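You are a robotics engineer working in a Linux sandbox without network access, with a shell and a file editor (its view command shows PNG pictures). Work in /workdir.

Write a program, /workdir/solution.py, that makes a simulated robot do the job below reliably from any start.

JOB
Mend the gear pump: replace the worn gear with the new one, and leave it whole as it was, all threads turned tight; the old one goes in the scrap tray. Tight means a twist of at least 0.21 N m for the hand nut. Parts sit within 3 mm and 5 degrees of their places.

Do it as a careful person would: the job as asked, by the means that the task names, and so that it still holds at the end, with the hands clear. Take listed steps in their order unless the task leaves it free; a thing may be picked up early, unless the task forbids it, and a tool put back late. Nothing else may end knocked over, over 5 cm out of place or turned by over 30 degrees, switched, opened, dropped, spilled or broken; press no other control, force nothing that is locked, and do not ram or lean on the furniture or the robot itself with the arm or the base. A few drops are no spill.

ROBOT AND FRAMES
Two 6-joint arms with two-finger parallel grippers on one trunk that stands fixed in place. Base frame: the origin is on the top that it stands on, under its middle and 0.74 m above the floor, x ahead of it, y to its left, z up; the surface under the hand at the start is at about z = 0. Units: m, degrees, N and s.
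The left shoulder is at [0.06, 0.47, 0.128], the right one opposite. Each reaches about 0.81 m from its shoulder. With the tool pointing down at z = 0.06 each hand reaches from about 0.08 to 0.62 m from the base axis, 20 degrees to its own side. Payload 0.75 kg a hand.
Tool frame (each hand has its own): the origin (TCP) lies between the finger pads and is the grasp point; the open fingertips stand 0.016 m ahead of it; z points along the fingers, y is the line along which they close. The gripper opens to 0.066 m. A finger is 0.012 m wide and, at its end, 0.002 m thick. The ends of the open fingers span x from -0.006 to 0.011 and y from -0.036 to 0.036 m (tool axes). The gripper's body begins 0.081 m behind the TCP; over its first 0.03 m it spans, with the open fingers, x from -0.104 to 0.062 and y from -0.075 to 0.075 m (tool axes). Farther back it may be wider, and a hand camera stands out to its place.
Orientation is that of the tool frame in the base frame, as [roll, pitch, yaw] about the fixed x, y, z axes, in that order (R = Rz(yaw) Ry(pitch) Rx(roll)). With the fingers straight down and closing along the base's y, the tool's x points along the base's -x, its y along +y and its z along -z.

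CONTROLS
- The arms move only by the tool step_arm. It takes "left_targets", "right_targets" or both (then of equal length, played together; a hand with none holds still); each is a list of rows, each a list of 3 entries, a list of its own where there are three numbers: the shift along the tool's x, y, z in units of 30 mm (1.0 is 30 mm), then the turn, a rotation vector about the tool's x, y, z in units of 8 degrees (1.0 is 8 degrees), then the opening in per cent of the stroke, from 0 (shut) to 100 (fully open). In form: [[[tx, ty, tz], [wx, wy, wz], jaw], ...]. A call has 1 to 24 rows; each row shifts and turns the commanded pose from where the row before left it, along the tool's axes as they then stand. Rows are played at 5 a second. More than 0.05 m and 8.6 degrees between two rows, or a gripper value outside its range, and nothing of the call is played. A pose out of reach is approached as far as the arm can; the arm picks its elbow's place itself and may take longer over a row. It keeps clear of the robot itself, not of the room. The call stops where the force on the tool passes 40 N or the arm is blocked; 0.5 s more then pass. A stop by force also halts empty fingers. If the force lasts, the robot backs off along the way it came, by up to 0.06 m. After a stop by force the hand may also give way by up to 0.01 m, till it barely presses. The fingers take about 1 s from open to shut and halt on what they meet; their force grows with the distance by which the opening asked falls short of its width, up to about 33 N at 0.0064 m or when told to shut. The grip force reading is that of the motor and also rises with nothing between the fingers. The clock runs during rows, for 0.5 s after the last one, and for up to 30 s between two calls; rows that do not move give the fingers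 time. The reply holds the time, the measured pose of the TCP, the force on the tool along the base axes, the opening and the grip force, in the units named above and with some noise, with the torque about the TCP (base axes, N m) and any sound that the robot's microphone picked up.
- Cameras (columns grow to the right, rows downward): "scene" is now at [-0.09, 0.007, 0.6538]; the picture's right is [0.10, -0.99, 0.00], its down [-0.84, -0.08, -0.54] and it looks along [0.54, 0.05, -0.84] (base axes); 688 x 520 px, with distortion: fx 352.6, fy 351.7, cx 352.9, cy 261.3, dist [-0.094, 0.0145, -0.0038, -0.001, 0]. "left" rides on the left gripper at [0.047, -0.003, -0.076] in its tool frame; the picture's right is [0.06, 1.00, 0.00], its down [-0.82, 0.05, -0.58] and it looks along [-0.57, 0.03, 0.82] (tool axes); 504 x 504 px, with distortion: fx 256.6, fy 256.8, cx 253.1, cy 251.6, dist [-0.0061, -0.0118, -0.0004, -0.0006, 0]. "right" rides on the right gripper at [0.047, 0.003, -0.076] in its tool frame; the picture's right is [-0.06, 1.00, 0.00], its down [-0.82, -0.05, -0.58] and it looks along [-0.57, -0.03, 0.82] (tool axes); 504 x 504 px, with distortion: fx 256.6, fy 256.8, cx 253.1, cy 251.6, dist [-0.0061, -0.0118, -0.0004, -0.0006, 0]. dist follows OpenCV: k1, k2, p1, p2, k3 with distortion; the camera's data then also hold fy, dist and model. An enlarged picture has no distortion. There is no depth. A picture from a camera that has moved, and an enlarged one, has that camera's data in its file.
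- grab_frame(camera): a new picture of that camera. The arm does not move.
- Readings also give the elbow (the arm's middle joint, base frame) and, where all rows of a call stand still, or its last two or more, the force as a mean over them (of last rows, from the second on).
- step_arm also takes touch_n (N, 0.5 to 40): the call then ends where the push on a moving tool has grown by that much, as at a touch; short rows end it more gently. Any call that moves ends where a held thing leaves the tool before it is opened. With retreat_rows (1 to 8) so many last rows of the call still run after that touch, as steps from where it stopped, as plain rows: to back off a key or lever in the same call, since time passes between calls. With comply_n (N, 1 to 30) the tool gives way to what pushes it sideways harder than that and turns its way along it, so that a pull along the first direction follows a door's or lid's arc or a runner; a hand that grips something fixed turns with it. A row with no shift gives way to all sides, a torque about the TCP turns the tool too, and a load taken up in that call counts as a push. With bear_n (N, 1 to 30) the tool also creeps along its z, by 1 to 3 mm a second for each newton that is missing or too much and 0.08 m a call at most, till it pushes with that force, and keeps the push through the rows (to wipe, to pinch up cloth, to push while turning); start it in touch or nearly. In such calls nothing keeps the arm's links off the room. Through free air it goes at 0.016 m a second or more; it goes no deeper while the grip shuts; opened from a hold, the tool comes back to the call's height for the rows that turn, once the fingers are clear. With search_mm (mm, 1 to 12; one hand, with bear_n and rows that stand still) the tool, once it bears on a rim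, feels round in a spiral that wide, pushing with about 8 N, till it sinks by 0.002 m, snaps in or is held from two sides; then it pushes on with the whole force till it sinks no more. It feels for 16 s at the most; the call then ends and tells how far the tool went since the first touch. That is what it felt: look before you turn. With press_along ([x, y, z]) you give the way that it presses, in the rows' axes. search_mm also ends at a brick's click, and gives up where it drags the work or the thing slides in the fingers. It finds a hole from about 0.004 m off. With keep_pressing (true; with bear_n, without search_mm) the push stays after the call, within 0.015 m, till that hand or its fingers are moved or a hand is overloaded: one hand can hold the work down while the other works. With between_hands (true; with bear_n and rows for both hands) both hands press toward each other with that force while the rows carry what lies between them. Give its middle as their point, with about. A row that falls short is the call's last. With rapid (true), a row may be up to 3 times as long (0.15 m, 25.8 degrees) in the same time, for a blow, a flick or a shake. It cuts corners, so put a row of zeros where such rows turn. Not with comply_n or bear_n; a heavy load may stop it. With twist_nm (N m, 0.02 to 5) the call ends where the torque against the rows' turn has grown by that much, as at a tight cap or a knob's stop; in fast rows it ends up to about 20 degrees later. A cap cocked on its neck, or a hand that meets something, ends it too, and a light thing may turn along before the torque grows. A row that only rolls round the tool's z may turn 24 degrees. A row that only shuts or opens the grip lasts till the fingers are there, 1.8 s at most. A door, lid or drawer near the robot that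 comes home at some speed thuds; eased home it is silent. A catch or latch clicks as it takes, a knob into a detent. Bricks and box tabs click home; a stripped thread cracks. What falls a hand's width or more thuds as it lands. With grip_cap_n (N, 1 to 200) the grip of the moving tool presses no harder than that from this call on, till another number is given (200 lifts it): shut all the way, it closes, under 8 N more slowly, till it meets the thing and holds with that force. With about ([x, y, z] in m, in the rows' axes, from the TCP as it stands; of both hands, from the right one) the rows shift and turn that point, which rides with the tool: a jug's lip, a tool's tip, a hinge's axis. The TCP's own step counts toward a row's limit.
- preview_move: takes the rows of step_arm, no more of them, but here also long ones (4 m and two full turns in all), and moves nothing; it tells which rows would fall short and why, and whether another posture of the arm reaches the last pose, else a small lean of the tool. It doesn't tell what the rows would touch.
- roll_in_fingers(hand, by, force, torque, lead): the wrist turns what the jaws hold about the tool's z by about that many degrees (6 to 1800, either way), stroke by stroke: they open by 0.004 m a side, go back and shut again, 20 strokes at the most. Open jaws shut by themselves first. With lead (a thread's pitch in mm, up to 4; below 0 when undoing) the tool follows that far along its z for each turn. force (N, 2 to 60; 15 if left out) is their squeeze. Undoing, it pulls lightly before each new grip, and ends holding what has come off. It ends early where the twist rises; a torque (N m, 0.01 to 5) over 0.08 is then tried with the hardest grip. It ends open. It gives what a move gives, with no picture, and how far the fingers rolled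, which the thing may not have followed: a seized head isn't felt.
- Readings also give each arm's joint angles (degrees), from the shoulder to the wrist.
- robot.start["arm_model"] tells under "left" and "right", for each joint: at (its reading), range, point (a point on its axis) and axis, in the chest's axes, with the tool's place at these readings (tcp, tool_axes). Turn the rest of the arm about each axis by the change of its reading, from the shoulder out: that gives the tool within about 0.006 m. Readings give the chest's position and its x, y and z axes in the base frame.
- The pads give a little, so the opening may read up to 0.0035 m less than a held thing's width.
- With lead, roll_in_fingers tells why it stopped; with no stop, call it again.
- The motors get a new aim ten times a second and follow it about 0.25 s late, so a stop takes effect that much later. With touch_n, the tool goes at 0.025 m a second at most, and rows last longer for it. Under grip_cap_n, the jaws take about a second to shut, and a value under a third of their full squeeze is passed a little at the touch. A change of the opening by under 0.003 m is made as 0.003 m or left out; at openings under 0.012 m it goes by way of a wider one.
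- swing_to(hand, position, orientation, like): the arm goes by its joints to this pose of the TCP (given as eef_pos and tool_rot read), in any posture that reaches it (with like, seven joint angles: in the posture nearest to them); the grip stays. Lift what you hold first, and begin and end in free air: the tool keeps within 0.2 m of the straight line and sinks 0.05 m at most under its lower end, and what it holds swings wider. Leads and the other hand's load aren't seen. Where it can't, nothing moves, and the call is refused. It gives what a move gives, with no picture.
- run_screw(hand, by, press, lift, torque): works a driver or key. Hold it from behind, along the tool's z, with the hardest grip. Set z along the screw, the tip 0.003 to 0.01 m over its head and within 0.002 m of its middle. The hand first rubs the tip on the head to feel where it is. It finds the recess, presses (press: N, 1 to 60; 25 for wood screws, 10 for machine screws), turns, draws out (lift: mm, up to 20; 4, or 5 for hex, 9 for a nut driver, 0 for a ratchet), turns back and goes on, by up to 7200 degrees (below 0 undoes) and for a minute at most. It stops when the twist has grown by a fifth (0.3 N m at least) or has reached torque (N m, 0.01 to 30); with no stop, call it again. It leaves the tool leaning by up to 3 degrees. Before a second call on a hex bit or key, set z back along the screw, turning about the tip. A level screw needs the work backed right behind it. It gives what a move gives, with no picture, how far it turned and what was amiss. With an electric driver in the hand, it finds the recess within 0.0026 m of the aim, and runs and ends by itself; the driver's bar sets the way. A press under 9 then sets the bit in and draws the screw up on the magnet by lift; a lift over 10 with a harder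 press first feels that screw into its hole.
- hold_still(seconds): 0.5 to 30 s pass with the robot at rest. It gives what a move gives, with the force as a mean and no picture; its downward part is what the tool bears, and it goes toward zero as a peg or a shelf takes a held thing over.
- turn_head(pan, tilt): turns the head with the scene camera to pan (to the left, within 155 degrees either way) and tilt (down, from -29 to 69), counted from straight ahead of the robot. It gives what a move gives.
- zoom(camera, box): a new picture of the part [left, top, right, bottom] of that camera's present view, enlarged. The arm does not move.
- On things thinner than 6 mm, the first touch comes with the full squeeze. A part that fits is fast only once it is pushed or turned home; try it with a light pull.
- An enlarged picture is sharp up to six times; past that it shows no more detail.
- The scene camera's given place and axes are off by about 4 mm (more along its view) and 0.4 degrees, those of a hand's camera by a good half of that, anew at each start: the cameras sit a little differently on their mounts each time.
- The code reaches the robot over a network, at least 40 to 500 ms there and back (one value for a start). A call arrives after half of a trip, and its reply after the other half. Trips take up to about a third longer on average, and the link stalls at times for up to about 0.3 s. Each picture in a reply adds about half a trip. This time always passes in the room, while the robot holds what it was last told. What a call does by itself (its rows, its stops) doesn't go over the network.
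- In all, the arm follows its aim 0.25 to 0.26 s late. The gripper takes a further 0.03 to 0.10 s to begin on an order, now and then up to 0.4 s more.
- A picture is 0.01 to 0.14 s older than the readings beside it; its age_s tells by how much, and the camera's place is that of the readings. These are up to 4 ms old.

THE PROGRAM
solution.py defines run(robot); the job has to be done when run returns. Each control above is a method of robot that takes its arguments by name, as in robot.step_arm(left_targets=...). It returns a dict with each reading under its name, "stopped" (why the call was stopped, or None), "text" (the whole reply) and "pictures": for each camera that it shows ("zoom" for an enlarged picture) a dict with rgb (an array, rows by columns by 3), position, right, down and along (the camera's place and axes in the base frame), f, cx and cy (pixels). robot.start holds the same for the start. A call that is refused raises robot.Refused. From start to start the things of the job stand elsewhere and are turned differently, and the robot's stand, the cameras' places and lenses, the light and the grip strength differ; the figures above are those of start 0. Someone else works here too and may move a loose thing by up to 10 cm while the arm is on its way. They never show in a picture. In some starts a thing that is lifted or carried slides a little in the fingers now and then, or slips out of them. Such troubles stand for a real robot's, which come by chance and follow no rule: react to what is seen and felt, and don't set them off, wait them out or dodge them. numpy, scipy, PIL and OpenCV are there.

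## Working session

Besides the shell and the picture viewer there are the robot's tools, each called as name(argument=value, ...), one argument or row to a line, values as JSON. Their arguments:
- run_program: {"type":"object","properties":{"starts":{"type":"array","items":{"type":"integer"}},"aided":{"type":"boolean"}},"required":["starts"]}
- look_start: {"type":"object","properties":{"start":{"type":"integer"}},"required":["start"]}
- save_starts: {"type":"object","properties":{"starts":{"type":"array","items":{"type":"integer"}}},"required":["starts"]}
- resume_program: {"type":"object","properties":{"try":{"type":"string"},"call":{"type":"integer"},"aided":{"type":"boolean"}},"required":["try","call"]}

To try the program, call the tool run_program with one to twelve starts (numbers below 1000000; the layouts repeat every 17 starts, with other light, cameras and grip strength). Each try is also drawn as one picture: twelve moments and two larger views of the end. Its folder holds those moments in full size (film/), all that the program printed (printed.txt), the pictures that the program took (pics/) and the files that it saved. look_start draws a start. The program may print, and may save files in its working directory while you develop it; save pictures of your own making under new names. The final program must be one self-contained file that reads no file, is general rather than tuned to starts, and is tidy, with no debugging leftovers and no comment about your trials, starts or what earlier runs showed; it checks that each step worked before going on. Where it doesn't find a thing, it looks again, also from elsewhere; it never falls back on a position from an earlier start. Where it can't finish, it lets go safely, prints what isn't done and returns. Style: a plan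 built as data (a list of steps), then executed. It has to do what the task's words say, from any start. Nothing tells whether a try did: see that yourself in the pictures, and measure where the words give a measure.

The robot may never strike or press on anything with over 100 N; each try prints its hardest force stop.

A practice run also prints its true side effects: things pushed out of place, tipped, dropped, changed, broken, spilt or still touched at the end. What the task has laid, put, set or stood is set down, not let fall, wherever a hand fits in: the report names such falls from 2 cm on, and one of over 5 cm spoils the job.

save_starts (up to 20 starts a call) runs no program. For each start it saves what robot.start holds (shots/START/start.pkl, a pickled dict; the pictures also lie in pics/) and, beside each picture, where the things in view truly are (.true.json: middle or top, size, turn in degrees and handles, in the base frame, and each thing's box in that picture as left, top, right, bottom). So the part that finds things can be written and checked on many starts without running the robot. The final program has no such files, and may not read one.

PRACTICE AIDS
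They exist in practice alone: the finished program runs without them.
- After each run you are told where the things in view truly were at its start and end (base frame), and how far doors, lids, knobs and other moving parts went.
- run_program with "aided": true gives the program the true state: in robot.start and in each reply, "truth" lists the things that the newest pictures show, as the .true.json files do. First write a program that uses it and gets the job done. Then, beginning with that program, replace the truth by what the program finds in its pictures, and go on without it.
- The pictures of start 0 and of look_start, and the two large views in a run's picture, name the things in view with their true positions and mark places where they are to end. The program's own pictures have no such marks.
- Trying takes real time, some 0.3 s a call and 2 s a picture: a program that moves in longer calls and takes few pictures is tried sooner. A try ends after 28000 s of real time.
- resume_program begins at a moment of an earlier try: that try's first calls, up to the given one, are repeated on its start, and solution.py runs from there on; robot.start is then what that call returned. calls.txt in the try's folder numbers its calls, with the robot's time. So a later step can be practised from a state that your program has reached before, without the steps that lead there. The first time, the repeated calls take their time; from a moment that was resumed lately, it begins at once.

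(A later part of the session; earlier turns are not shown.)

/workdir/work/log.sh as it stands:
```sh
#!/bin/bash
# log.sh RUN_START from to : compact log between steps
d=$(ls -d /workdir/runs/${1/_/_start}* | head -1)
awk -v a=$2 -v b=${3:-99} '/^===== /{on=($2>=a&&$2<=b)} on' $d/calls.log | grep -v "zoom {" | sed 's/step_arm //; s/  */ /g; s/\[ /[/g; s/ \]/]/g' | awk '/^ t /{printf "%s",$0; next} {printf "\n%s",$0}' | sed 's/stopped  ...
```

```bash
cd /workdir
work/log.sh 018_12 12 12 | cut -c1-215 | tail -60
```

```text
 > lower_to
312 {'touch_n': 22} rows 3 d [0.12 0.03 6.4] w [-0.13 -0.24 -0.1] jaw 0.0 t 524.7 (1397) F [0.1 -1.3 19.] M [0.55 0.49 0.07] open 28.6 grip 32.8 q5 -34.1 tip [46.15 0.1 91.65] yaw -0.1 tilt [0.05 -0.08]
 > check_grip
 fit 109 NUT sup 0.90 n 71 [46.33 0.16 82.98] yaw 0.0 tilt [-0.43 -0.08] off [-0.64 0.13 0.37 0.02 0.04 -0.03]
 recognise left nut True
 TRUE hand nut [46. -0. 91.] yaw -218.0 tilt 0 [0.082, 0.099]
 TRUE hand nut [-104. -4. 9.] yaw -229.0 tilt 0 [0.0, 0.017]
 > let_go
314 rows 3 d [-1.45 0.8 -7.52] w [-0.65 -0.54 -0.05] jaw 35.4 t 527.1 (1404) F [-0.9 1.6 -3.7] M [-0.12 -0.05 -0.03] open 35.7 grip 0.0 q5 -34.0 tip [46.03 0.07 91.67] yaw -0.1 tilt [-0.04 -0.19]
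315 rows 4 d [0.72 2.77 -39.7] w [-0.68 -0.47 -0.34] jaw 35.4 t 528.8 (1407) F [-0.2 -0.9 -8.2] M [-0.29 -0.29 0.01] open 35.7 grip 0.1 q5 -34.3 tip [45.74 0.3 125.9] yaw -0.4 tilt [-0.35 -0.29]
 fit 110 PUMP sup 0.88 n 196 [0.15 0.17 -0.3] yaw -0.0 tilt [-0.11 -0.] off [0.15 0.17 -0.3 0. -0.11 -0.03]
 fit 111 NUT sup 0.87 n 83 [46.11 0.08 83.] yaw -0.4 tilt [0.57 -0.02] off [0.11 0.08 0.02 0.02 0.57 -0.44]
 recognise left nut True
 TRUE hand nut [46. -0. 91.] yaw -218.0 tilt 0 [0.083, 0.1]
 TRUE hand nut [-104. -4. 9.] yaw -229.0 tilt 0 [0.0, 0.017]
 > reach_round
318 rows 2 d [1.78 -2.06 25.4] w [1.5 1.47 14.79] jaw 35.4 t 531.4 (1414) F [-0.2 -1.6 6.6] M [0.32 0.23 0.04] open 35.7 grip 0.1 q5 -48.2 tip [45.98 0.4 112.19] yaw -14.3 tilt [-0.11 -0.12]
 fit 112 PUMP sup 0.83 n 158 [-0.38 0.01 0.27] yaw 0.0 tilt [-0.02 -0.01] off [-0.38 0.01 0.27 0.01 -0.02 0.]
 fit 113 NUT sup 0.89 n 85 [46.27 -0.03 83.36] yaw -1.0 tilt [-0.12 -0.31] off [0.27 -0.03 0.37 0.31 -0.12 -1.04]
 recognise left nut True
 TRUE hand nut [46. -0. 91.] yaw -218.0 tilt 0 [0.083, 0.1]
 TRUE hand nut [-104. -4. 9.] yaw -229.0 tilt 0 [0.0, 0.017]
321 rows 4 d [-0.65 -0.5 19.77] w [0.04 0. 0.31] jaw 35.4 t 534.5 (1421) F [-0.5 -2.3 6.6] M [0.37 0.36 0.06] open 35.7 grip 0.1 q5 -48.6 tip [46.15 0.05 92.03] yaw -14.6 tilt [0.07 -0.03]
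 > stroke
322 rows 12 d [-1.66 0.87 -6.07] w [-0.65 -0.68 -213.83] jaw 35.4 t 537.7 (1428) F [-0.3 0.7 -1.6] M [-0.09 0. 0.02] open 35.7 grip 0.0 q5 164.1 tip [46.09 -0.29 91.55] yaw -161.8 tilt [0.1 -0.23]
323 {'twist_nm': 0.32} rows 18 d [-0.55 -0.1 2.36] w [0.09 -0.15 329.91] jaw 0.0 t 542.4 (1442) F [0.4 -1.3 -1.2] M [0.27 0.16 0.08] open 28.8 grip 33.2 q5 -164.1 tip [46.5 0.54 90.78] yaw -130.2 tilt [0.17 0.06]
 > stroke
324 rows 17 d [0.34 0.39 -1.37] w [-0.19 0.09 -329.85] jaw 35.4 t 546.9 (1453) F [1.9 -1.6 -1.] M [0.14 0.16 0.06] open 35.7 grip 0.1 q5 164.3 tip [46.21 -0.09 90.65] yaw -161.7 tilt [0.1 -0.23]
325 {'twist_nm': 0.32} rows 18 d [-0.63 0.04 2.27] w [0.11 -0.18 329.95] jaw 0.0 t 552.0 (1468) F [1.2 -2.1 0.4] M [0.34 0.11 0.01] open 28.8 grip 32.9 q5 -164.3 tip [46.49 0.23 90.08] yaw -130.3 tilt [0.16 0.05]
 > stroke
326 rows 17 d [0.54 0.35 -1.12] w [-0.19 0.09 -330.04] jaw 35.4 t 556.5 (1479) F [1.2 -1.2 -3.1] M [-0.24 -0.09 -0.02] open 35.7 grip 0.0 q5 164.3 tip [45.55 -0.63 90.06] yaw -161.7 tilt [-0.08 -0.3]
327 {'twist_nm': 0.32} rows 18 d [0.09 -0.29 1.72] w [0.12 0.03 330.03] jaw 0.0 t 561.3 (1494) F [-3.4 3.3 -0.3] M [0.2 0.1 0.01] open 28.8 grip 33.2 q5 -164.3 tip [45.83 -0.15 89.47] yaw -130.2 tilt [-0.1 -0.13]
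 > stroke
328 rows 17 d [-0.24 0.27 -0.58] w [-0.09 -0.08 -330.04] jaw 35.4 t 565.8 (1506) F [0.7 -1. -1.3] M [-0.03 0.04 0.02] open 35.7 grip 0.0 q5 164.3 tip [45.56 -0.14 89.36] yaw -161.7 tilt [-0.08 -0.3]
329 {'twist_nm': 0.32} rows 18 d [-0.07 0.15 1.26] w [0.12 0.02 330.04] jaw 0.0 t 570.5 (1520) F [3.2 -5.4 1.4] M [0.26 0.31 0.03] open 28.6 grip 33.4 q5 -164.2 tip [46.08 -0.04 88.36] yaw -130.2 tilt [0.04 -0.11]
 > stroke
330 rows 17 d [0.12 -0.03 -0.12] w [-0.1 -0.08 -329.93] jaw 35.4 t 574.9 (1528) F [0.5 0. -0.2] M [0.19 0.18 0.08] open 35.5 grip 0.3 q5 164.1 tip [45.65 -0.56 88.26] yaw -161.9 tilt [-0.08 -0.31]
331 {'twist_nm': 0.32} rows 18 d [-0.03 -0.26 1.24] w [0.13 0.03 329.93] jaw 0.0 t 579.8 (1543) F [2.4 -4.1 1.6] M [0.17 0.32 0.05] open 28.3 grip 33.1 q5 -164.7 tip [45.95 -0.18 87.49] yaw -130.7 tilt [-0.11 -0.15]
 > stroke
332 rows 17 d [-0.11 0.33 -0.07] w [-0.1 -0.09 -329.94] jaw 35.4 t 584.4 (1554) F [1. 0.7 -0.8] M [-0.03 0.03 0.07] open 35.3 grip 0.0 q5 164.0 tip [45.62 -0.69 87.28] yaw -161.9 tilt [-0.17 -0.35]
333 {'twist_nm': 0.32} rows 18 d [-0.03 -0.4 1.07] w [0.14 0.12 329.83] jaw 0.0 t 589.5 (1574) F [-2.6 4.3 0.5] M [0. 0.18 0.03] open 28.1 grip 32.8 q5 -163.9 tip [45.73 -0.03 86.56] yaw -129.9 tilt [-0.2 -0.29]
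 > stroke
334 rows 17 d [-0.21 0.38 -0.42] w [-0.05 -0.18 -329.84] jaw 35.4 t 593.9 (1584) F [-1.3 1.7 -3.2] M [-0.42 -0.22 0.] open 35.1 grip 0.0 q5 164.1 tip [45.53 -0.1 86.57] yaw -161.9 tilt [-0.17 -0.35]
335 {'twist_nm': 0.32} rows 24 d [-0.09 0.21 1.09] w [0.14 0.13 200.3] jaw 0.0 t 600.2 (1614) F [-1.6 1.8 0.7] M [-0.35 -0.31 -0.16] open 27.9 grip 32.6 q5 -33.5 tip [46.25 0.45 86.48] yaw 0.6 tilt [-0.23 -0.1]
 STOP row 24 (left hand): the torque grew by the amount asked
336 swing_to {'hand': 'left', 'position': [0.21625646167091495, 0.26852307213185606, 0.10593152392320569], 'like': [54.6, -14.2, 0.0, 130.4, -2.9, 64.0, -33.5], 'orientation': [177.26450283112698, -0.807341614526339
 > resists
337 rows 1 d [0. 0. 0.] w [0. 0. 2.] jaw 0.0 t 602.4 (1631) F [-0.3 -4.8 0.1] M [0.02 -0.14 0.43] open 27.9 grip 33.2 q5 -33.8 tip [46.23 0.57 86.49] yaw 0.4 tilt [-0.25 -0.01]
338 rows 2 d [0. 0. 0.] w [0. 0. 0.] jaw 35.4 t 603.6 (1636) F [2.3 -3.8 -1.8] M [-0.1 -0.03 0.08] open 35.1 grip 0.0 q5 -36.0 tip [46.58 0.13 86.39] yaw -1.7 tilt [-0.32 0.03]
339 rows 4 d [0.55 3.14 -46.05] w [-0.58 -0.64 -0.18] jaw 35.4 t 605.3 (1639) F [-0.6 -1.4 -8.5] M [-0.35 -0.21 -0.03] open 35.1 grip 0.0 q5 -36.5 tip [47.99 -0.37 126.56] yaw -1.9 tilt [-0.29 0.04]
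 fit 114 PUMP sup 0.86 n 217 [-0.32 -0.04 0.13] yaw 0.0 tilt [0.05 0.06] off [-0.32 -0.04 0.13 -0.06 0.05 0.02]
 fit 115 NUT sup 0.87 n 73 [45.96 0.05 75.13] yaw 0.3 tilt [-0.16 -0.03] off [-0.04 0.05 -0.7 0.03 -0.16 0.35]
 recognise left nut True
 TRUE hand nut [46. -0. 84.] yaw -223.0 tilt 0 [0.075, 0.092]
 TRUE hand nut [-104. -4. 9.] yaw -229.0 tilt 0 [0.0, 0.017]
PRINT step 12 screw on the left nut ok call 341 t 605.3 real 1642
LEADS [-0.45 -1.53 -0.78 -0.2 -0.37 -0.51 -0.02 0.09 0.18 0.05 0.34 -0.]
342 hold_still {'seconds': 0.5} t 607.9 (1645) F [-0.5 -0.7 -7.8] M [-0.38 -0.24 -0.05] open 35.1 grip 0.0 q5 -36.5 tip [47.99 -0.71 127.88] yaw -1.9 tilt [-0.36 0.07]
PRINT checkpoint 13 at call 342
```

```bash
cd /workdir && work/log.sh 018_12 14 14 | grep -v TRUE | cut -c1-215 | head -60
```

```text
===== 14 go over the left nut again
 > take
 > locate
 > travel
415 rows 16 d [99.47 -19.23 0.52] w [-1.05 1.72 172.48] jaw 35.4 t 759.5 (2114) F [5.8 -10.7 1.2] M [-0.39 -0.18 0.05] open 35.7 grip 0.0 q5 -48.5 tip [41.48 -0.67 132.38] yaw -15.0 tilt [-0.18 -0.16]
 fit 135 PUMP sup 0.96 n 248 [-0.02 -0.25 -0.21] yaw 0.0 tilt [-0.02 0.02] off [-0.02 -0.25 -0.21 -0.02 -0.02 0.01]
 fit 136 NUT sup 0.89 n 75 [46.07 0.02 74.98] yaw 0.9 tilt [-0.56 0.06] off [0.07 0.02 -0.15 -0.07 -0.56 0.92]
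 recognise left nut True
 > reach_round
418 rows 3 d [0.58 -1.05 34.59] w [0.76 0.68 0.2] jaw 35.4 t 762.3 (2120) F [-0.3 -1.6 6.5] M [0.29 0.3 0.09] open 35.7 grip 0.0 q5 -48.8 tip [45.88 -1.02 104.84] yaw -14.7 tilt [0. -0.07]
 fit 137 PUMP sup 0.86 n 186 [-0.18 -0.07 0.08] yaw 0.0 tilt [0.03 0.] off [-0.18 -0.07 0.08 -0. 0.03 0.]
 fit 138 NUT sup 0.85 n 71 [45.95 -0.05 74.74] yaw 1.3 tilt [-0.67 0.13] off [-0.05 -0.05 -0.26 -0.14 -0.66 1.26]
 recognise left nut True
421 rows 4 d [-3.04 -2.72 20.59] w [0.08 -0.12 0.33] jaw 35.4 t 765.2 (2126) F [1.1 0. 6.8] M [0.34 0.31 0.08] open 35.7 grip 0.1 q5 -48.3 tip [45.92 0.41 84.63] yaw -14.6 tilt [0.19 -0.06]
 > stroke
422 rows 12 d [-0.03 2.38 -8.14] w [-0.73 -0.74 -213.54] jaw 35.4 t 768.5 (2133) F [2.6 -4.1 -2.2] M [0.31 0.28 0.02] open 35.7 grip 0.0 q5 164.0 tip [46.46 0.18 83.31] yaw -162.1 tilt [0.44 -0.05]
423 rows 1 d [1.05 -1.56 -7.13] w [-0.05 0.92 0.68] jaw 35.4 t 769.5 (2135) F [-0.5 -1.1 -9.2] M [-0.33 -0.35 0.] open 35.7 grip 0.0 q5 163.4 tip [45.94 -0.77 87.97] yaw -162.1 tilt [-0.37 -0.23]
424 rows 1 d [-2.62 2.98 10.76] w [-0.51 -1.95 0.19] jaw 35.4 t 770.6 (2137) F [0.9 1.1 4.4] M [0.04 0.02 -0.01] open 35.7 grip 0.1 q5 163.7 tip [45.51 0.17 86.9] yaw -162.0 tilt [-0.21 -0.06]
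425 {'twist_nm': 0.32} rows 24 d [0.96 -0.89 -3.06] w [0.25 1.08 199.06] jaw 0.0 t 775.5 (2178) F [-5.4 7.3 -0.2] M [0.39 0.31 -0.02] open 0.0 grip 25.6 q5 77.7 tip [41.96 17.89 86.16] yaw 111.9 tilt [-0.86 3.02]
 STOP row 15 (left hand): the force on the tool passed its limit at 40 N (the readings are from after the stop)
426 swing_to {'hand': 'left', 'position': [0.1980793164922043, 0.26405639567190625, 0.10560758410156507], 'like': [55.9, -14.5, 0.0, 130.7, 0.4, 65.4, 77.7], 'orientation': [179.5767067229502, -0.524921598275527, -1
PRINT go over the left nut again: row 15 (left hand): the force on the tool passed its limit at 40 N (the readings are from after the stop)
 > recover
 > let_go
427 rows 3 d [-0. 0. -0.] w [0. 0. -0.1] jaw 6.0 t 778.2 (2192) F [2. -3.2 -0.2] M [0.1 0.08 -0.01] open 6.1 grip 0.1 q5 77.7 tip [42.05 17.96 86.05] yaw 112.0 tilt [-0.83 2.93]
428 rows 3 d [-0.35 -0.82 -34.69] w [0.9 -0.47 -0.37] jaw 6.0 t 779.7 (2194) F [-2. -2.3 -9.6] M [-0.41 -0.15 0.09] open 6.1 grip 0.1 q5 77.8 tip [41.95 18.52 115.66] yaw 111.6 tilt [-1.09 2.92]
 > take
 > locate
 > travel
429 rows 11 d [8.23 18.09 -11.59] w [-3.58 2.13 126.65] jaw 35.4 t 782.8 (2201) F [-2.2 -0.1 -8.2] M [-0.42 -0.22 0.04] open 35.1 grip 0.1 q5 -48.6 tip [46.89 2.24 129.] yaw -14.8 tilt [0.24 0.36]
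 fit 139 PUMP sup 0.89 n 234 [0. 0.09 -0.] yaw -0.0 tilt [0.02 0.02] off [0. 0.09 -0. -0.02 0.02 -0.03]
 fit 140 NUT sup 0.85 n 71 [46.02 0.03 74.84] yaw 0.7 tilt [-0.61 -0.03] off [0.02 0.03 -0.16 0.03 -0.61 0.75]
 recognise left nut True
 > reach_round
432 rows 3 d [-0.19 -1.45 34.34] w [0.74 0.61 0.13] jaw 35.4 t 785.6 (2207) F [0.5 -2.4 7.4] M [0.33 0.29 0.08] open 35.1 grip 0.0 q5 -48.7 tip [46.33 -0.37 103.71] yaw -14.6 tilt [-0.05 0.06]
 fit 141 PUMP sup 0.85 n 187 [-0.13 -0.11 0.03] yaw 0.0 tilt [0.03 -0.01] off [-0.13 -0.11 0.03 0.01 0.03 0.01]
 fit 142 NUT sup 0.83 n 70 [45.94 -0.05 74.87] yaw 0.7 tilt [-0.91 0.13] off [-0.06 -0.05 -0.13 -0.13 -0.91 0.66]
 recognise left nut True
435 rows 4 d [-2.03 -1.52 19.98] w [0.03 -0.06 0.45] jaw 35.4 t 788.6 (2213) F [2.2 -0.9 7.5] M [0.27 0.31 0.08] open 35.1 grip 0.0 q5 -48.6 tip [46.02 -0.31 83.69] yaw -14.5 tilt [0.15 0.15]
 > stroke
436 rows 12 d [-0.42 1.82 -8.24] w [-0.73 -0.71 -213.93] jaw 35.4 t 791.9 (2219) F [2.6 -4. -4.5] M [-0.14 -0.04 0.01] open 35.1 grip 0.0 q5 164.3 tip [45.65 -0.17 82.91] yaw -161.8 tilt [0.39 -0.17]
437 rows 1 d [0.97 -1.25 -6.91] w [-0.09 0.84 0.76] jaw 35.4 t 793.0 (2221) F [-0.8 -1. -9.2] M [-0.32 -0.32 -0.04] open 35.1 grip 0.0 q5 163.9 tip [45.63 0.1 87.59] yaw -161.8 tilt [-0.11 -0.02]
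438 rows 2 d [-3.64 1.83 12.01] w [-0.44 -1.84 0.16] jaw 35.4 t 794.3 (2223) F [-1. -2.1 6.4] M [0.36 0.29 0.06] open 35.1 grip 0.1 q5 163.9 tip [46.24 0.49 85.59] yaw -161.8 tilt [-0.11 -0.02]
439 {'twist_nm': 0.32} rows 24 d [1.44 -0.14 -3.43] w [0.24 0.98 199.33] jaw 0.0 t 798.9 (2258) F [-1.1 4.7 0.5] M [0.3 0.24 -0.03] open 0.0 grip 25.5 q5 49.1 tip [51.15 18.12 85.5] yaw 83.3 tilt [0.73 3.11]
 STOP row 18 (left hand): the force on the tool passed its limit at 49 N (the readings are from after the stop)
440 swing_to {'hand': 'left', 'position': [0.19818172155583605, 0.27278056620988567, 0.10482269641126632], 'like': [55.5, -15.0, 0.0, 131.3, -0.7, 66.7, 49.1], 'orientation': [178.22719067649376, -0.7963274340283584
PRINT go over the left nut again: row 18 (left hand): the force on the tool passed its limit at 49 N (the readings are from after the stop)
 > recover
 > let_go
441 rows 3 d [0.07 -0.31 -0.11] w [0. -0.1 -0.] jaw 6.0 t 801.6 (2263) F [0.3 1. -1.1] M [0.07 0.14 0.04] open 6.1 grip 0.1 q5 49.2 tip [50.86 18.19 85.69] yaw 83.3 tilt [0.73 3.02]
442 rows 3 d [-0.5 0.26 -34.6] w [0.6 -0.71 -0.38] jaw 6.0 t 803.1 (2266) F [0.7 -0.5 -9.8] M [-0.38 -0.19 0.01] open 6.1 grip 0.0 q5 49.2 tip [50.58 18.53 114.84] yaw 83.0 tilt [0.44 2.9]
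 > take
 > locate
 > travel
443 rows 10 d [0.97 18.84 -12.39] w [-3.53 0.76 97.91] jaw 35.4 t 806.0 (2271) F [-4.3 3.9 -7.6] M [-0.43 -0.2 0.04] open 35.1 grip 0.0 q5 -48.4 tip [46.91 2.16 130.34] yaw -14.7 tilt [-0.16 -0.05]
 fit 143 PUMP sup 0.88 n 226 [-0.1 0.13 -0.09] yaw 0.0 tilt [0.03 -0.01] off [-0.1 0.13 -0.09 0.01 0.03 0.02]
 fit 144 NUT sup 0.87 n 72 [46.07 0.1 75.12] yaw 0.1 tilt [-0.62 -0.] off [0.07 0.1 0.12 0. -0.62 0.06]
 recognise left nut True
 > reach_round
```

```bash
cd /workdir && work/log.sh 018_9 12 12 | grep -v "TRUE\|swing_to" | cut -c1-215 | sed -n '18,200p' | grep -v "^ > \|recognise"
```

```text
320 rows 4 d [1.23 5.27 -24.99] w [-1.24 -0.05 -0.11] jaw 0.0 t 447.1 (1146) F [2.1 -0.5 -10.8] M [-0.09 -0.32 -0.05] open 28.5 grip 33.0 q5 -81.0 tip [115.79 10.82 30.38] yaw -15.0 tilt [-0.25 -0.43]
 fit 102 NUT sup 0.95 n 77 [115.15 9.14 22.47] yaw -15.0 tilt [0.78 -0.3] off [-0.66 -2.22 0.82 0.02 -0.02 -0.08]
322 rows 10 d [-62.91 25.33 -82.61] w [0.19 0.46 -15.73] jaw 0.0 t 450.3 (1156) F [1. 1.3 5.1] M [0.12 0.33 0.] open 28.5 grip 33.1 q5 -51.8 tip [46.25 -2.1 121.04] yaw 0.3 tilt [-0.38 -1.13]
 fit 103 NUT sup 0.94 n 76 [46.12 -3.72 112.7] yaw 0.6 tilt [0.83 0.5] off [1.14 -1.4 0.25 0.04 -0.03 0.33]
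 fit 104 PUMP sup 0.97 n 204 [0.52 0.5 0.21] yaw 0.0 tilt [-0.32 0.02] off [0.52 0.5 0.21 -0.02 -0.32 0.01]
325 rows 1 d [0.88 -2.22 10.7] w [0.74 0.59 0.58] jaw 0.0 t 451.9 (1163) F [0.3 0.9 5.] M [0.12 0.26 0.03] open 28.5 grip 33.3 q5 -51.7 tip [47.48 -0.48 110.55] yaw -0.0 tilt [0.17 -0.78]
326 rows 3 d [-0.63 -0.69 4.31] w [0.13 -0.06 0.23] jaw 0.0 t 453.2 (1166) F [0.8 -0.6 6.1] M [0.18 0.34 0.05] open 28.5 grip 32.8 q5 -51.7 tip [47.49 0.31 105.99] yaw -0.2 tilt [0.28 -0.58]
 fit 105 PUMP sup 0.99 n 202 [0.29 0.04 -0.06] yaw 0.0 tilt [-0.24 0.03] off [0.29 0.04 -0.06 -0.03 -0.24 0.02]
 fit 106 NUT sup 0.90 n 72 [47.31 -1.57 96.82] yaw 0.4 tilt [0.19 -0.11] off [-0.07 -0.19 -0.46 0.02 -0.05 0.18]
329 rows 1 d [0.01 0.99 -6.25] w [-1.07 -0.65 0.11] jaw 0.0 t 454.8 (1173) F [3.5 -3.9 -3.5] M [-0.21 -0.2 0.02] open 28.5 grip 33.4 q5 -52.0 tip [47.6 0.17 104.96] yaw -0.6 tilt [0.31 -0.6]
330 rows 1 d [-1.73 1.74 0.11] w [0.09 -0.08 -0.07] jaw 0.0 t 455.6 (1175) F [3.4 -2.1 -1.] M [0.25 0.24 -0.01] open 28.5 grip 32.4 q5 -52.0 tip [47.52 -0.04 104.97] yaw -0.6 tilt [0.31 -0.6]
331 rows 1 d [0.22 -0.53 -0.59] w [-0.1 -0.09 0.] jaw 0.0 t 456.5 (1177) F [2.8 -1.7 -1.7] M [0.29 0.22 -0.03] open 28.5 grip 33.0 q5 -52.0 tip [47.38 -0.17 105.06] yaw -0.6 tilt [0.21 -0.7]
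332 {'touch_n': 22} rows 4 d [0.77 -2.87 16.68] w [1.09 0.77 0.15] jaw 0.0 t 458.1 (1181) F [-0.9 -0.5 7.1] M [0.14 0.31 0.] open 28.5 grip 33.3 q5 -52.1 tip [46.77 1.27 95.56] yaw -0.5 tilt [0.14 -0.42]
 fit 107 NUT sup 0.94 n 75 [46.75 -0.23 87.27] yaw 0.2 tilt [0.1 -0.24] off [1.04 -1.43 0.14 0.03 -0.01 0.15]
334 {'touch_n': 22} rows 3 d [-0.13 -0.26 6.43] w [-0.01 -0.27 0.33] jaw 0.0 t 459.8 (1186) F [-5.5 2.2 12.3] M [0.14 0.32 0.1] open 28.3 grip 33.6 q5 -52.5 tip [46.55 1.98 91.05] yaw -0.6 tilt [-0.22 -0.33]
 fit 108 NUT sup 0.91 n 71 [46.42 0.31 82.84] yaw -0.4 tilt [0.2 -0.26] off [0.86 -1.6 0.13 0.02 0. -0.52]
336 rows 3 d [0.27 1.83 -7.36] w [-0.4 -1.01 -0.29] jaw 35.4 t 461.6 (1191) F [-2.2 1. -4.6] M [-0.1 -0.24 0.02] open 35.4 grip 0.1 q5 -53.4 tip [47.64 0.51 91.22] yaw -0.7 tilt [-0.44 -0.25]
337 rows 4 d [-0.12 3.35 -39.56] w [-0.96 -0.45 -0.29] jaw 35.4 t 463.2 (1194) F [1.9 -0.7 -9.1] M [-0.2 -0.27 0.03] open 35.4 grip 0.0 q5 -53.4 tip [47.66 -0.46 125.55] yaw -0.8 tilt [-0.58 -0.58]
 fit 109 PUMP sup 0.92 n 246 [0.76 0.33 0.07] yaw 0.0 tilt [-0.19 -0.02] off [0.76 0.33 0.07 0.02 -0.19 0.04]
 fit 110 NUT sup 0.93 n 88 [46.14 -0.25 83.13] yaw -0.3 tilt [0.41 -0.41] off [0.14 -0.25 0.29 0.41 0.41 -0.3]
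340 rows 2 d [-1. -2.86 24.5] w [2.13 1.39 14.87] jaw 35.4 t 465.2 (1200) F [0.9 -0.5 6.3] M [0.19 0.26 0.03] open 35.4 grip 0.0 q5 -67.0 tip [46.14 -0.26 111.99] yaw -15.1 tilt [0. -0.1]
 fit 111 PUMP sup 0.99 n 208 [0.3 -0.09 -0.3] yaw -0.0 tilt [-0.21 0.04] off [0.3 -0.09 -0.3 -0.04 -0.21 -0.04]
 fit 112 NUT sup 0.93 n 88 [46.2 -0.06 82.8] yaw -0.2 tilt [0.67 -0.48] off [0.2 -0.06 -0.33 0.48 0.67 -0.21]
343 rows 1 d [0.7 -0.46 -7.27] w [-1.12 -0.42 -0.34] jaw 35.4 t 466.7 (1204) F [7.5 -3.9 -3.3] M [-0.26 -0.23 -0.01] open 35.4 grip 0.1 q5 -67.1 tip [46.82 0.46 111.49] yaw -15.2 tilt [0.17 0.05]
344 rows 4 d [-1.2 -0.36 27.56] w [1.25 0.22 0.05] jaw 35.4 t 468.1 (1207) F [-0.8 -0.5 6.2] M [0.22 0.22 -0.04] open 35.4 grip 0.0 q5 -67.2 tip [46.64 0.32 91.42] yaw -15.2 tilt [-0.1 -0.22]
345 rows 13 d [-0.95 2. -5.83] w [-0.93 -0.31 -231.98] jaw 35.4 t 471.4 (1214) F [0.1 -0.6 -1.7] M [0.22 0.15 -0.05] open 35.4 grip 0.0 q5 163.9 tip [47.24 -0.17 91.66] yaw -144.0 tilt [0.02 0.12]
346 {'twist_nm': 0.32} rows 18 d [-0.73 0.11 2.46] w [-0.21 -0.01 329.77] jaw 0.0 t 475.9 (1227) F [-0.5 -2.8 0.6] M [0.41 0.38 0.08] open 27.9 grip 33.7 q5 -164.4 tip [45.2 2.17 90.99] yaw -111.8 tilt [-0.57 0.57]
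347 rows 17 d [0.76 0.32 -1.28] w [0.14 0.11 -330.4] jaw 35.4 t 480.1 (1236) F [-0.9 0.2 0.] M [0.24 0.19 -0.07] open 35.0 grip 0.0 q5 164.5 tip [47.33 -0.93 91.45] yaw -143.3 tilt [-0.06 -0.07]
348 rows 1 d [-0.14 1.84 4.34] w [-0.33 -0.7 0.82] jaw 35.4 t 481.0 (1238) F [-2.4 3. 2.1] M [0. -0.02 -0.03] open 35.0 grip 0.0 q5 164.9 tip [46.06 -1.08 91.04] yaw -143.0 tilt [-0.11 -0.13]
349 {'twist_nm': 0.32} rows 18 d [0.57 -1.47 -2.39] w [0.25 0.9 329.63] jaw 0.0 t 486.0 (1251) F [0.1 0.9 0.3] M [0.12 0.35 0.1] open 27.9 grip 32.7 q5 -164.1 tip [44.79 1.28 88.44] yaw -111.9 tilt [-0.34 0.27]
350 rows 17 d [-0.48 -0.41 -0.76] w [0.18 -0.17 -330.01] jaw 35.4 t 490.3 (1257) F [-0.9 -2. -2.7] M [-0.1 -0.18 -0.04] open 35.0 grip 0.0 q5 164.3 tip [47.31 -0.42 89.26] yaw -143.6 tilt [0.1 0.04]
351 {'twist_nm': 0.32} rows 18 d [-0.71 -0.01 2.55] w [-0.07 -0.04 330.03] jaw 0.0 t 494.7 (1266) F [-0.3 -4.4 3.] M [0.36 0.36 0.09] open 27.9 grip 33.0 q5 -163.8 tip [44.95 1.99 87.96] yaw -111.6 tilt [-0.42 0.31]
352 rows 17 d [0.59 0.43 -1.4] w [0.04 0.07 -330.02] jaw 35.4 t 499.0 (1274) F [-1.5 -0.5 -4.2] M [-0.13 -0.24 -0.05] open 35.0 grip 0.1 q5 164.6 tip [46.91 -0.33 88.85] yaw -143.5 tilt [0.04 -0.01]
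353 {'twist_nm': 0.32} rows 18 d [-0.46 0.24 1.8] w [-0.07 0.06 330.21] jaw 0.0 t 503.4 (1290) F [-0.8 -1.6 3.3] M [0.38 0.34 0.05] open 28.1 grip 32.7 q5 -163.9 tip [45.05 1.97 87.67] yaw -111.6 tilt [-0.42 0.3]
354 rows 17 d [0.47 0.09 -0.65] w [0.09 -0.02 -330.3] jaw 35.4 t 507.7 (1299) F [-0.2 -0.5 -1.8] M [0.04 -0.05 -0.02] open 35.1 grip 0.1 q5 164.2 tip [47.27 -0.66 88.25] yaw -143.6 tilt [-0.06 -0.09]
355 {'twist_nm': 0.32} rows 18 d [-0.62 -0.3 1.26] w [-0.06 0.16 330.] jaw 0.0 t 512.9 (1317) F [1.4 -4.6 3.8] M [0.34 0.31 -0.03] open 28.2 grip 32.8 q5 -163.9 tip [44.97 1.42 86.95] yaw -111.7 tilt [-0.49 0.11]
356 rows 17 d [0.37 0.61 -0.11] w [0.13 -0.11 -329.9] jaw 35.4 t 517.2 (1325) F [-3.7 3.8 -1.6] M [0.1 0.17 -0.02] open 35.2 grip 0.0 q5 164.6 tip [47.81 -0.14 87.37] yaw -143.2 tilt [0.05 -0.03]
357 rows 1 d [0.66 1.89 3.99] w [-0.33 -0.55 0.48] jaw 35.4 t 518.0 (1327) F [-2.3 4.2 2.9] M [0.29 0.19 -0.06] open 35.2 grip 0.1 q5 165.2 tip [45.84 -0.78 85.57] yaw -142.8 tilt [-0.07 0.01]
358 {'twist_nm': 0.32} rows 24 d [-0.17 -1.21 -1.31] w [0.18 0.67 193.84] jaw 0.0 t 523.6 (1347) F [-3.5 -2. 2.5] M [0.46 0.13 0.03] open 28.2 grip 33.3 q5 -28.7 tip [45.86 2.6 84.49] yaw 23.6 tilt [0.05 0.62]
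359 {'twist_nm': 0.32} rows 14 d [0. 0. 0.] w [0. 0. 135.96] jaw 0.0 t 527.1 (1362) F [-0.4 -3.7 -0.1] M [0.43 0.12 0.04] open 28.2 grip 33.4 q5 -164.6 tip [44.45 0.62 84.08] yaw -112.2 tilt [-0.46 0.19]
360 rows 17 d [-0.28 -0.8 -2.71] w [0.2 -0.04 -330.33] jaw 35.4 t 531.5 (1372) F [1.2 -0.2 -1.4] M [0.14 0.22 0.] open 35.2 grip 0.0 q5 165.2 tip [47.16 -0.09 85.28] yaw -142.7 tilt [0.16 0.19]
361 {'twist_nm': 0.32} rows 24 d [-0.77 0.31 3.] w [-0.15 -0.17 194.28] jaw 0.0 t 537.1 (1394) F [-3.2 -2.7 6.7] M [0.38 0.13 0.27] open 28.5 grip 32.8 q5 -27.5 tip [44.96 2.07 84.69] yaw 24.7 tilt [-0.07 0.56]
362 {'twist_nm': 0.32} rows 14 d [0. 0. 0.] w [0. 0. 135.96] jaw 0.0 t 542.4 (1440) F [0.9 0.7 2.4] M [0.2 0.12 -0.02] open 0.0 grip 23.7 q5 -159.5 tip [40.26 -15. 86.91] yaw -106.9 tilt [-1.72 -2.87]
 STOP row 14 (left hand): the force on the tool passed its limit at 45 N (the readings are from after the stop)
PRINT screw on the left nut: row 14 (left hand): the force on the tool passed its limit at 45 N (the readings are from after the stop)
364 rows 3 d [0.03 0.1 0.] w [-0. -0. -0.] jaw 6.0 t 544.7 (1451) F [7.6 -4.4 0.4] M [-0.06 0.04 0.01] open 6.0 grip 0.1 q5 -159.4 tip [39.98 -14.89 86.9] yaw -106.9 tilt [-1.71 -2.87]
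365 rows 3 d [4.7 -0.05 -33.32] w [-0.17 1.06 -0.23] jaw 6.0 t 546.1 (1455) F [1.6 -1.1 -8.3] M [-0.15 -0.28 -0.04] open 6.0 grip 0.0 q5 -159.5 tip [40.35 -14.95 116.65] yaw -107.0 tilt [-1.87 -3.21]
366 rows 9 d [-0.01 -14.07 -14.44] w [3.76 0.4 -92.11] jaw 35.4 t 548.6 (1459) F [2.8 -1.1 -7.9] M [-0.12 -0.34 -0.09] open 35.0 grip 0.0 q5 -66.9 tip [47.8 0.27 129.6] yaw -15.0 tilt [0.6 0.55]
 fit 113 PUMP sup 0.97 n 249 [0.32 0.11 -0.15] yaw -0.0 tilt [0. -0.01] off [0.32 0.11 -0.15 0.01 0. -0.01]
 fit 114 NUT sup 0.92 n 78 [46.08 0.04 75.11] yaw 0.3 tilt [0.02 -0.05] off [0.08 0.04 -0.84 0.05 0.02 0.26]
369 rows 3 d [-1.79 -2.45 34.84] w [1. 0.36 0.51] jaw 35.4 t 550.5 (1464) F [1.1 0.2 6.9] M [0.24 0.2 -0.05] open 35.0 grip 0.2 q5 -66.8 tip [46.39 1.75 104.22] yaw -15.2 tilt [0.28 0.23]
 fit 115 PUMP sup 0.99 n 203 [-0.21 -0.12 0.08] yaw 0.0 tilt [0.13 -0.] off [-0.21 -0.12 0.08 0. 0.13 0.]
 fit 116 NUT sup 0.92 n 77 [46.06 -0.09 75.17] yaw -0.5 tilt [-0.29 -0.01] off [0.06 -0.09 0.06 0.01 -0.29 -0.52]
372 rows 4 d [-0.81 -0.03 20.02] w [-0.06 -0.21 0.13] jaw 35.4 t 552.6 (1469) F [-0.2 0.2 6.4] M [0.24 0.17 0.] open 35.0 grip 0.1 q5 -66.8 tip [46.3 1.14 84.87] yaw -15.1 tilt [0.12 -0.07]
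373 rows 1 d [-0.52 4.02 -2.43] w [-0.5 -0.31 -0.28] jaw 35.4 t 553.5 (1471) F [-8.5 5.2 -1.6] M [0.12 0.02 0.02] open 35.0 grip 0.1 q5 -67.2 tip [47.02 0.14 83.29] yaw -15.1 tilt [0.28 0.19]
374 rows 1 d [-0.42 -0.04 -7.25] w [-1.52 -0.63 0.07] jaw 35.4 t 554.3 (1473) F [3.7 -4.8 -4.6] M [0.25 0.19 -0.01] open 35.0 grip 0.1 q5 -67.4 tip [45.93 0.01 84.89] yaw -15.2 tilt [-0.31 -0.07]
375 rows 13 d [0.89 -1.64 2.42] w [1.09 0.54 -232.28] jaw 35.4 t 557.6 (1479) F [2.3 -2.6 -0.4] M [0.2 0.21 0.] open 35.0 grip 0.1 q5 164.6 tip [47.67 0.11 86.17] yaw -143.3 tilt [0.2 0.1]
376 rows 1 d [1.56 1.18 1.72] w [-0.16 0. 0.6] jaw 35.4 t 558.5 (1480) F [-4.4 1.7 -1.3] M [0.14 0.03 -0.04] open 35.0 grip 0.2 q5 164.7 tip [47. 0.56 86.08] yaw -143.2 tilt [-0.01 0.06]
377 {'twist_nm': 0.32} rows 24 d [-2.32 -0.24 0.48] w [0.01 0.03 199.63] jaw 0.0 t 562.1 (1522) F [-17.3 0.2 0.8] M [0.66 0.73 -0.01] open 16.0 grip 7.3 q5 93.0 tip [32.72 9.84 87.11] yaw 145.4 tilt [-2.54 1.74]
 STOP row 14 (left hand): the arm was blocked (hand on something outside)
PRINT screw on the left nut: row 14 (left hand): the arm was blocked (hand on something outside)
379 rows 3 d [2.37 -1.37 -0.84] w [0.4 0.4 -0.21] jaw 6.0 t 564.4 (1536) F [4.9 -1.5 -1.6] M [-0.05 0.04 0.] open 6.0 grip 0.0 q5 93.5 tip [29.62 10.32 88.01] yaw 145.6 tilt [-3. 1.58]
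380 rows 3 d [0.94 -2.26 -31.99] w [0.93 -0.15 -0.18] jaw 6.0 t 565.6 (1539) F [1.2 -2.4 -7.8] M [-0.14 -0.28 0.] open 6.0 grip 0.0 q5 93.5 tip [29.62 10.5 115.02] yaw 145.2 tilt [-3.28 1.52]
381 rows 12 d [18.05 8.78 -13.97] w [-1.49 3.99 160.49] jaw 35.4 t 568.7 (1545) F [0.6 -2.2 -9.] M [-0.27 -0.22 0.05] open 35.0 grip 0.1 q5 -66.9 tip [46.87 1.43 127.45] yaw -14.9 tilt [0.31 0.7]
 fit 117 PUMP sup 0.99 n 255 [-0.1 0.13 -0.23] yaw 0.0 tilt [0.03 0.] off [-0.1 0.13 -0.23 -0. 0.03 0.02]
 fit 118 NUT sup 0.90 n 76 [45.94 0.24 74.72] yaw 0.3 tilt [0.24 -0.32] off [-0.06 0.24 -0.46 0.32 0.23 0.34]
384 rows 2 d [-1.82 -2.57 34.3] w [0.86 0.22 0.47] jaw 35.4 t 570.5 (1550) F [1.8 0.8 6.5] M [0.1 0.24 0.02] open 35.0 grip 0.1 q5 -66.9 tip [45.12 -0.23 104.41] yaw -15.1 tilt [-0.24 -0.25]
 fit 119 PUMP sup 0.96 n 220 [0.14 -0.08 -0.05] yaw -0.0 tilt [0.05 -0.] off [0.14 -0.08 -0.05 0. 0.05 -0.02]
 fit 120 NUT sup 0.88 n 74 [46.08 0.29 74.74] yaw 0.3 tilt [0.09 -0.12] off [0.08 0.29 -0.26 0.12 0.09 0.26]
387 rows 1 d [0.56 0.35 -7.52] w [-1.04 -0.42 -0.08] jaw 35.4 t 572.0 (1555) F [1.6 -2.9 -6.] M [-0.28 -0.18 0.05] open 35.0 grip 0.1 q5 -66.9 tip [46.59 0.96 103.36] yaw -15.1 tilt [0.16 0.07]
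388 rows 4 d [-0.41 -1.3 27.75] w [1.22 0.34 0.05] jaw 35.4 t 573.4 (1557) F [0.8 0.8 6.] M [0.12 0.28 0.] open 35.0 grip 0.0 q5 -66.8 tip [46.4 -0.35 84.01] yaw -14.9 tilt [0.29 0.2]
389 rows 13 d [-0.69 1.94 -7.77] w [-0.99 -0.39 -231.94] jaw 35.4 t 576.8 (1563) F [1.8 -0.3 -5.1] M [-0.14 -0.08 0.02] open 35.0 grip 0.1 q5 164.7 tip [47.28 -0.05 84.98] yaw -143.3 tilt [0.45 0.28]
390 {'twist_nm': 0.32} rows 24 d [-0.67 0.32 3.29] w [-0.07 -0.46 200.02] jaw 0.0 t 580.1 (1591) F [0.3 -0.6 2.6] M [0.3 0.47 -0.52] open 23.5 grip 32.8 q5 101.9 tip [36.22 6.32 84.94] yaw 153.7 tilt [-1.41 1.15]
 STOP row 13 (left hand): the torque grew by the amount asked
PRINT screw on the left nut: the fingers did not close on the nut
PRINT step 12 screw on the left nut FAILED call 391 t 581.0 real 1606
LEADS [-0.12 -1.61 -0.69 0. -0.31 -0.07 0.06 -0. 0.17 0.06 0.26 -0.06]
```

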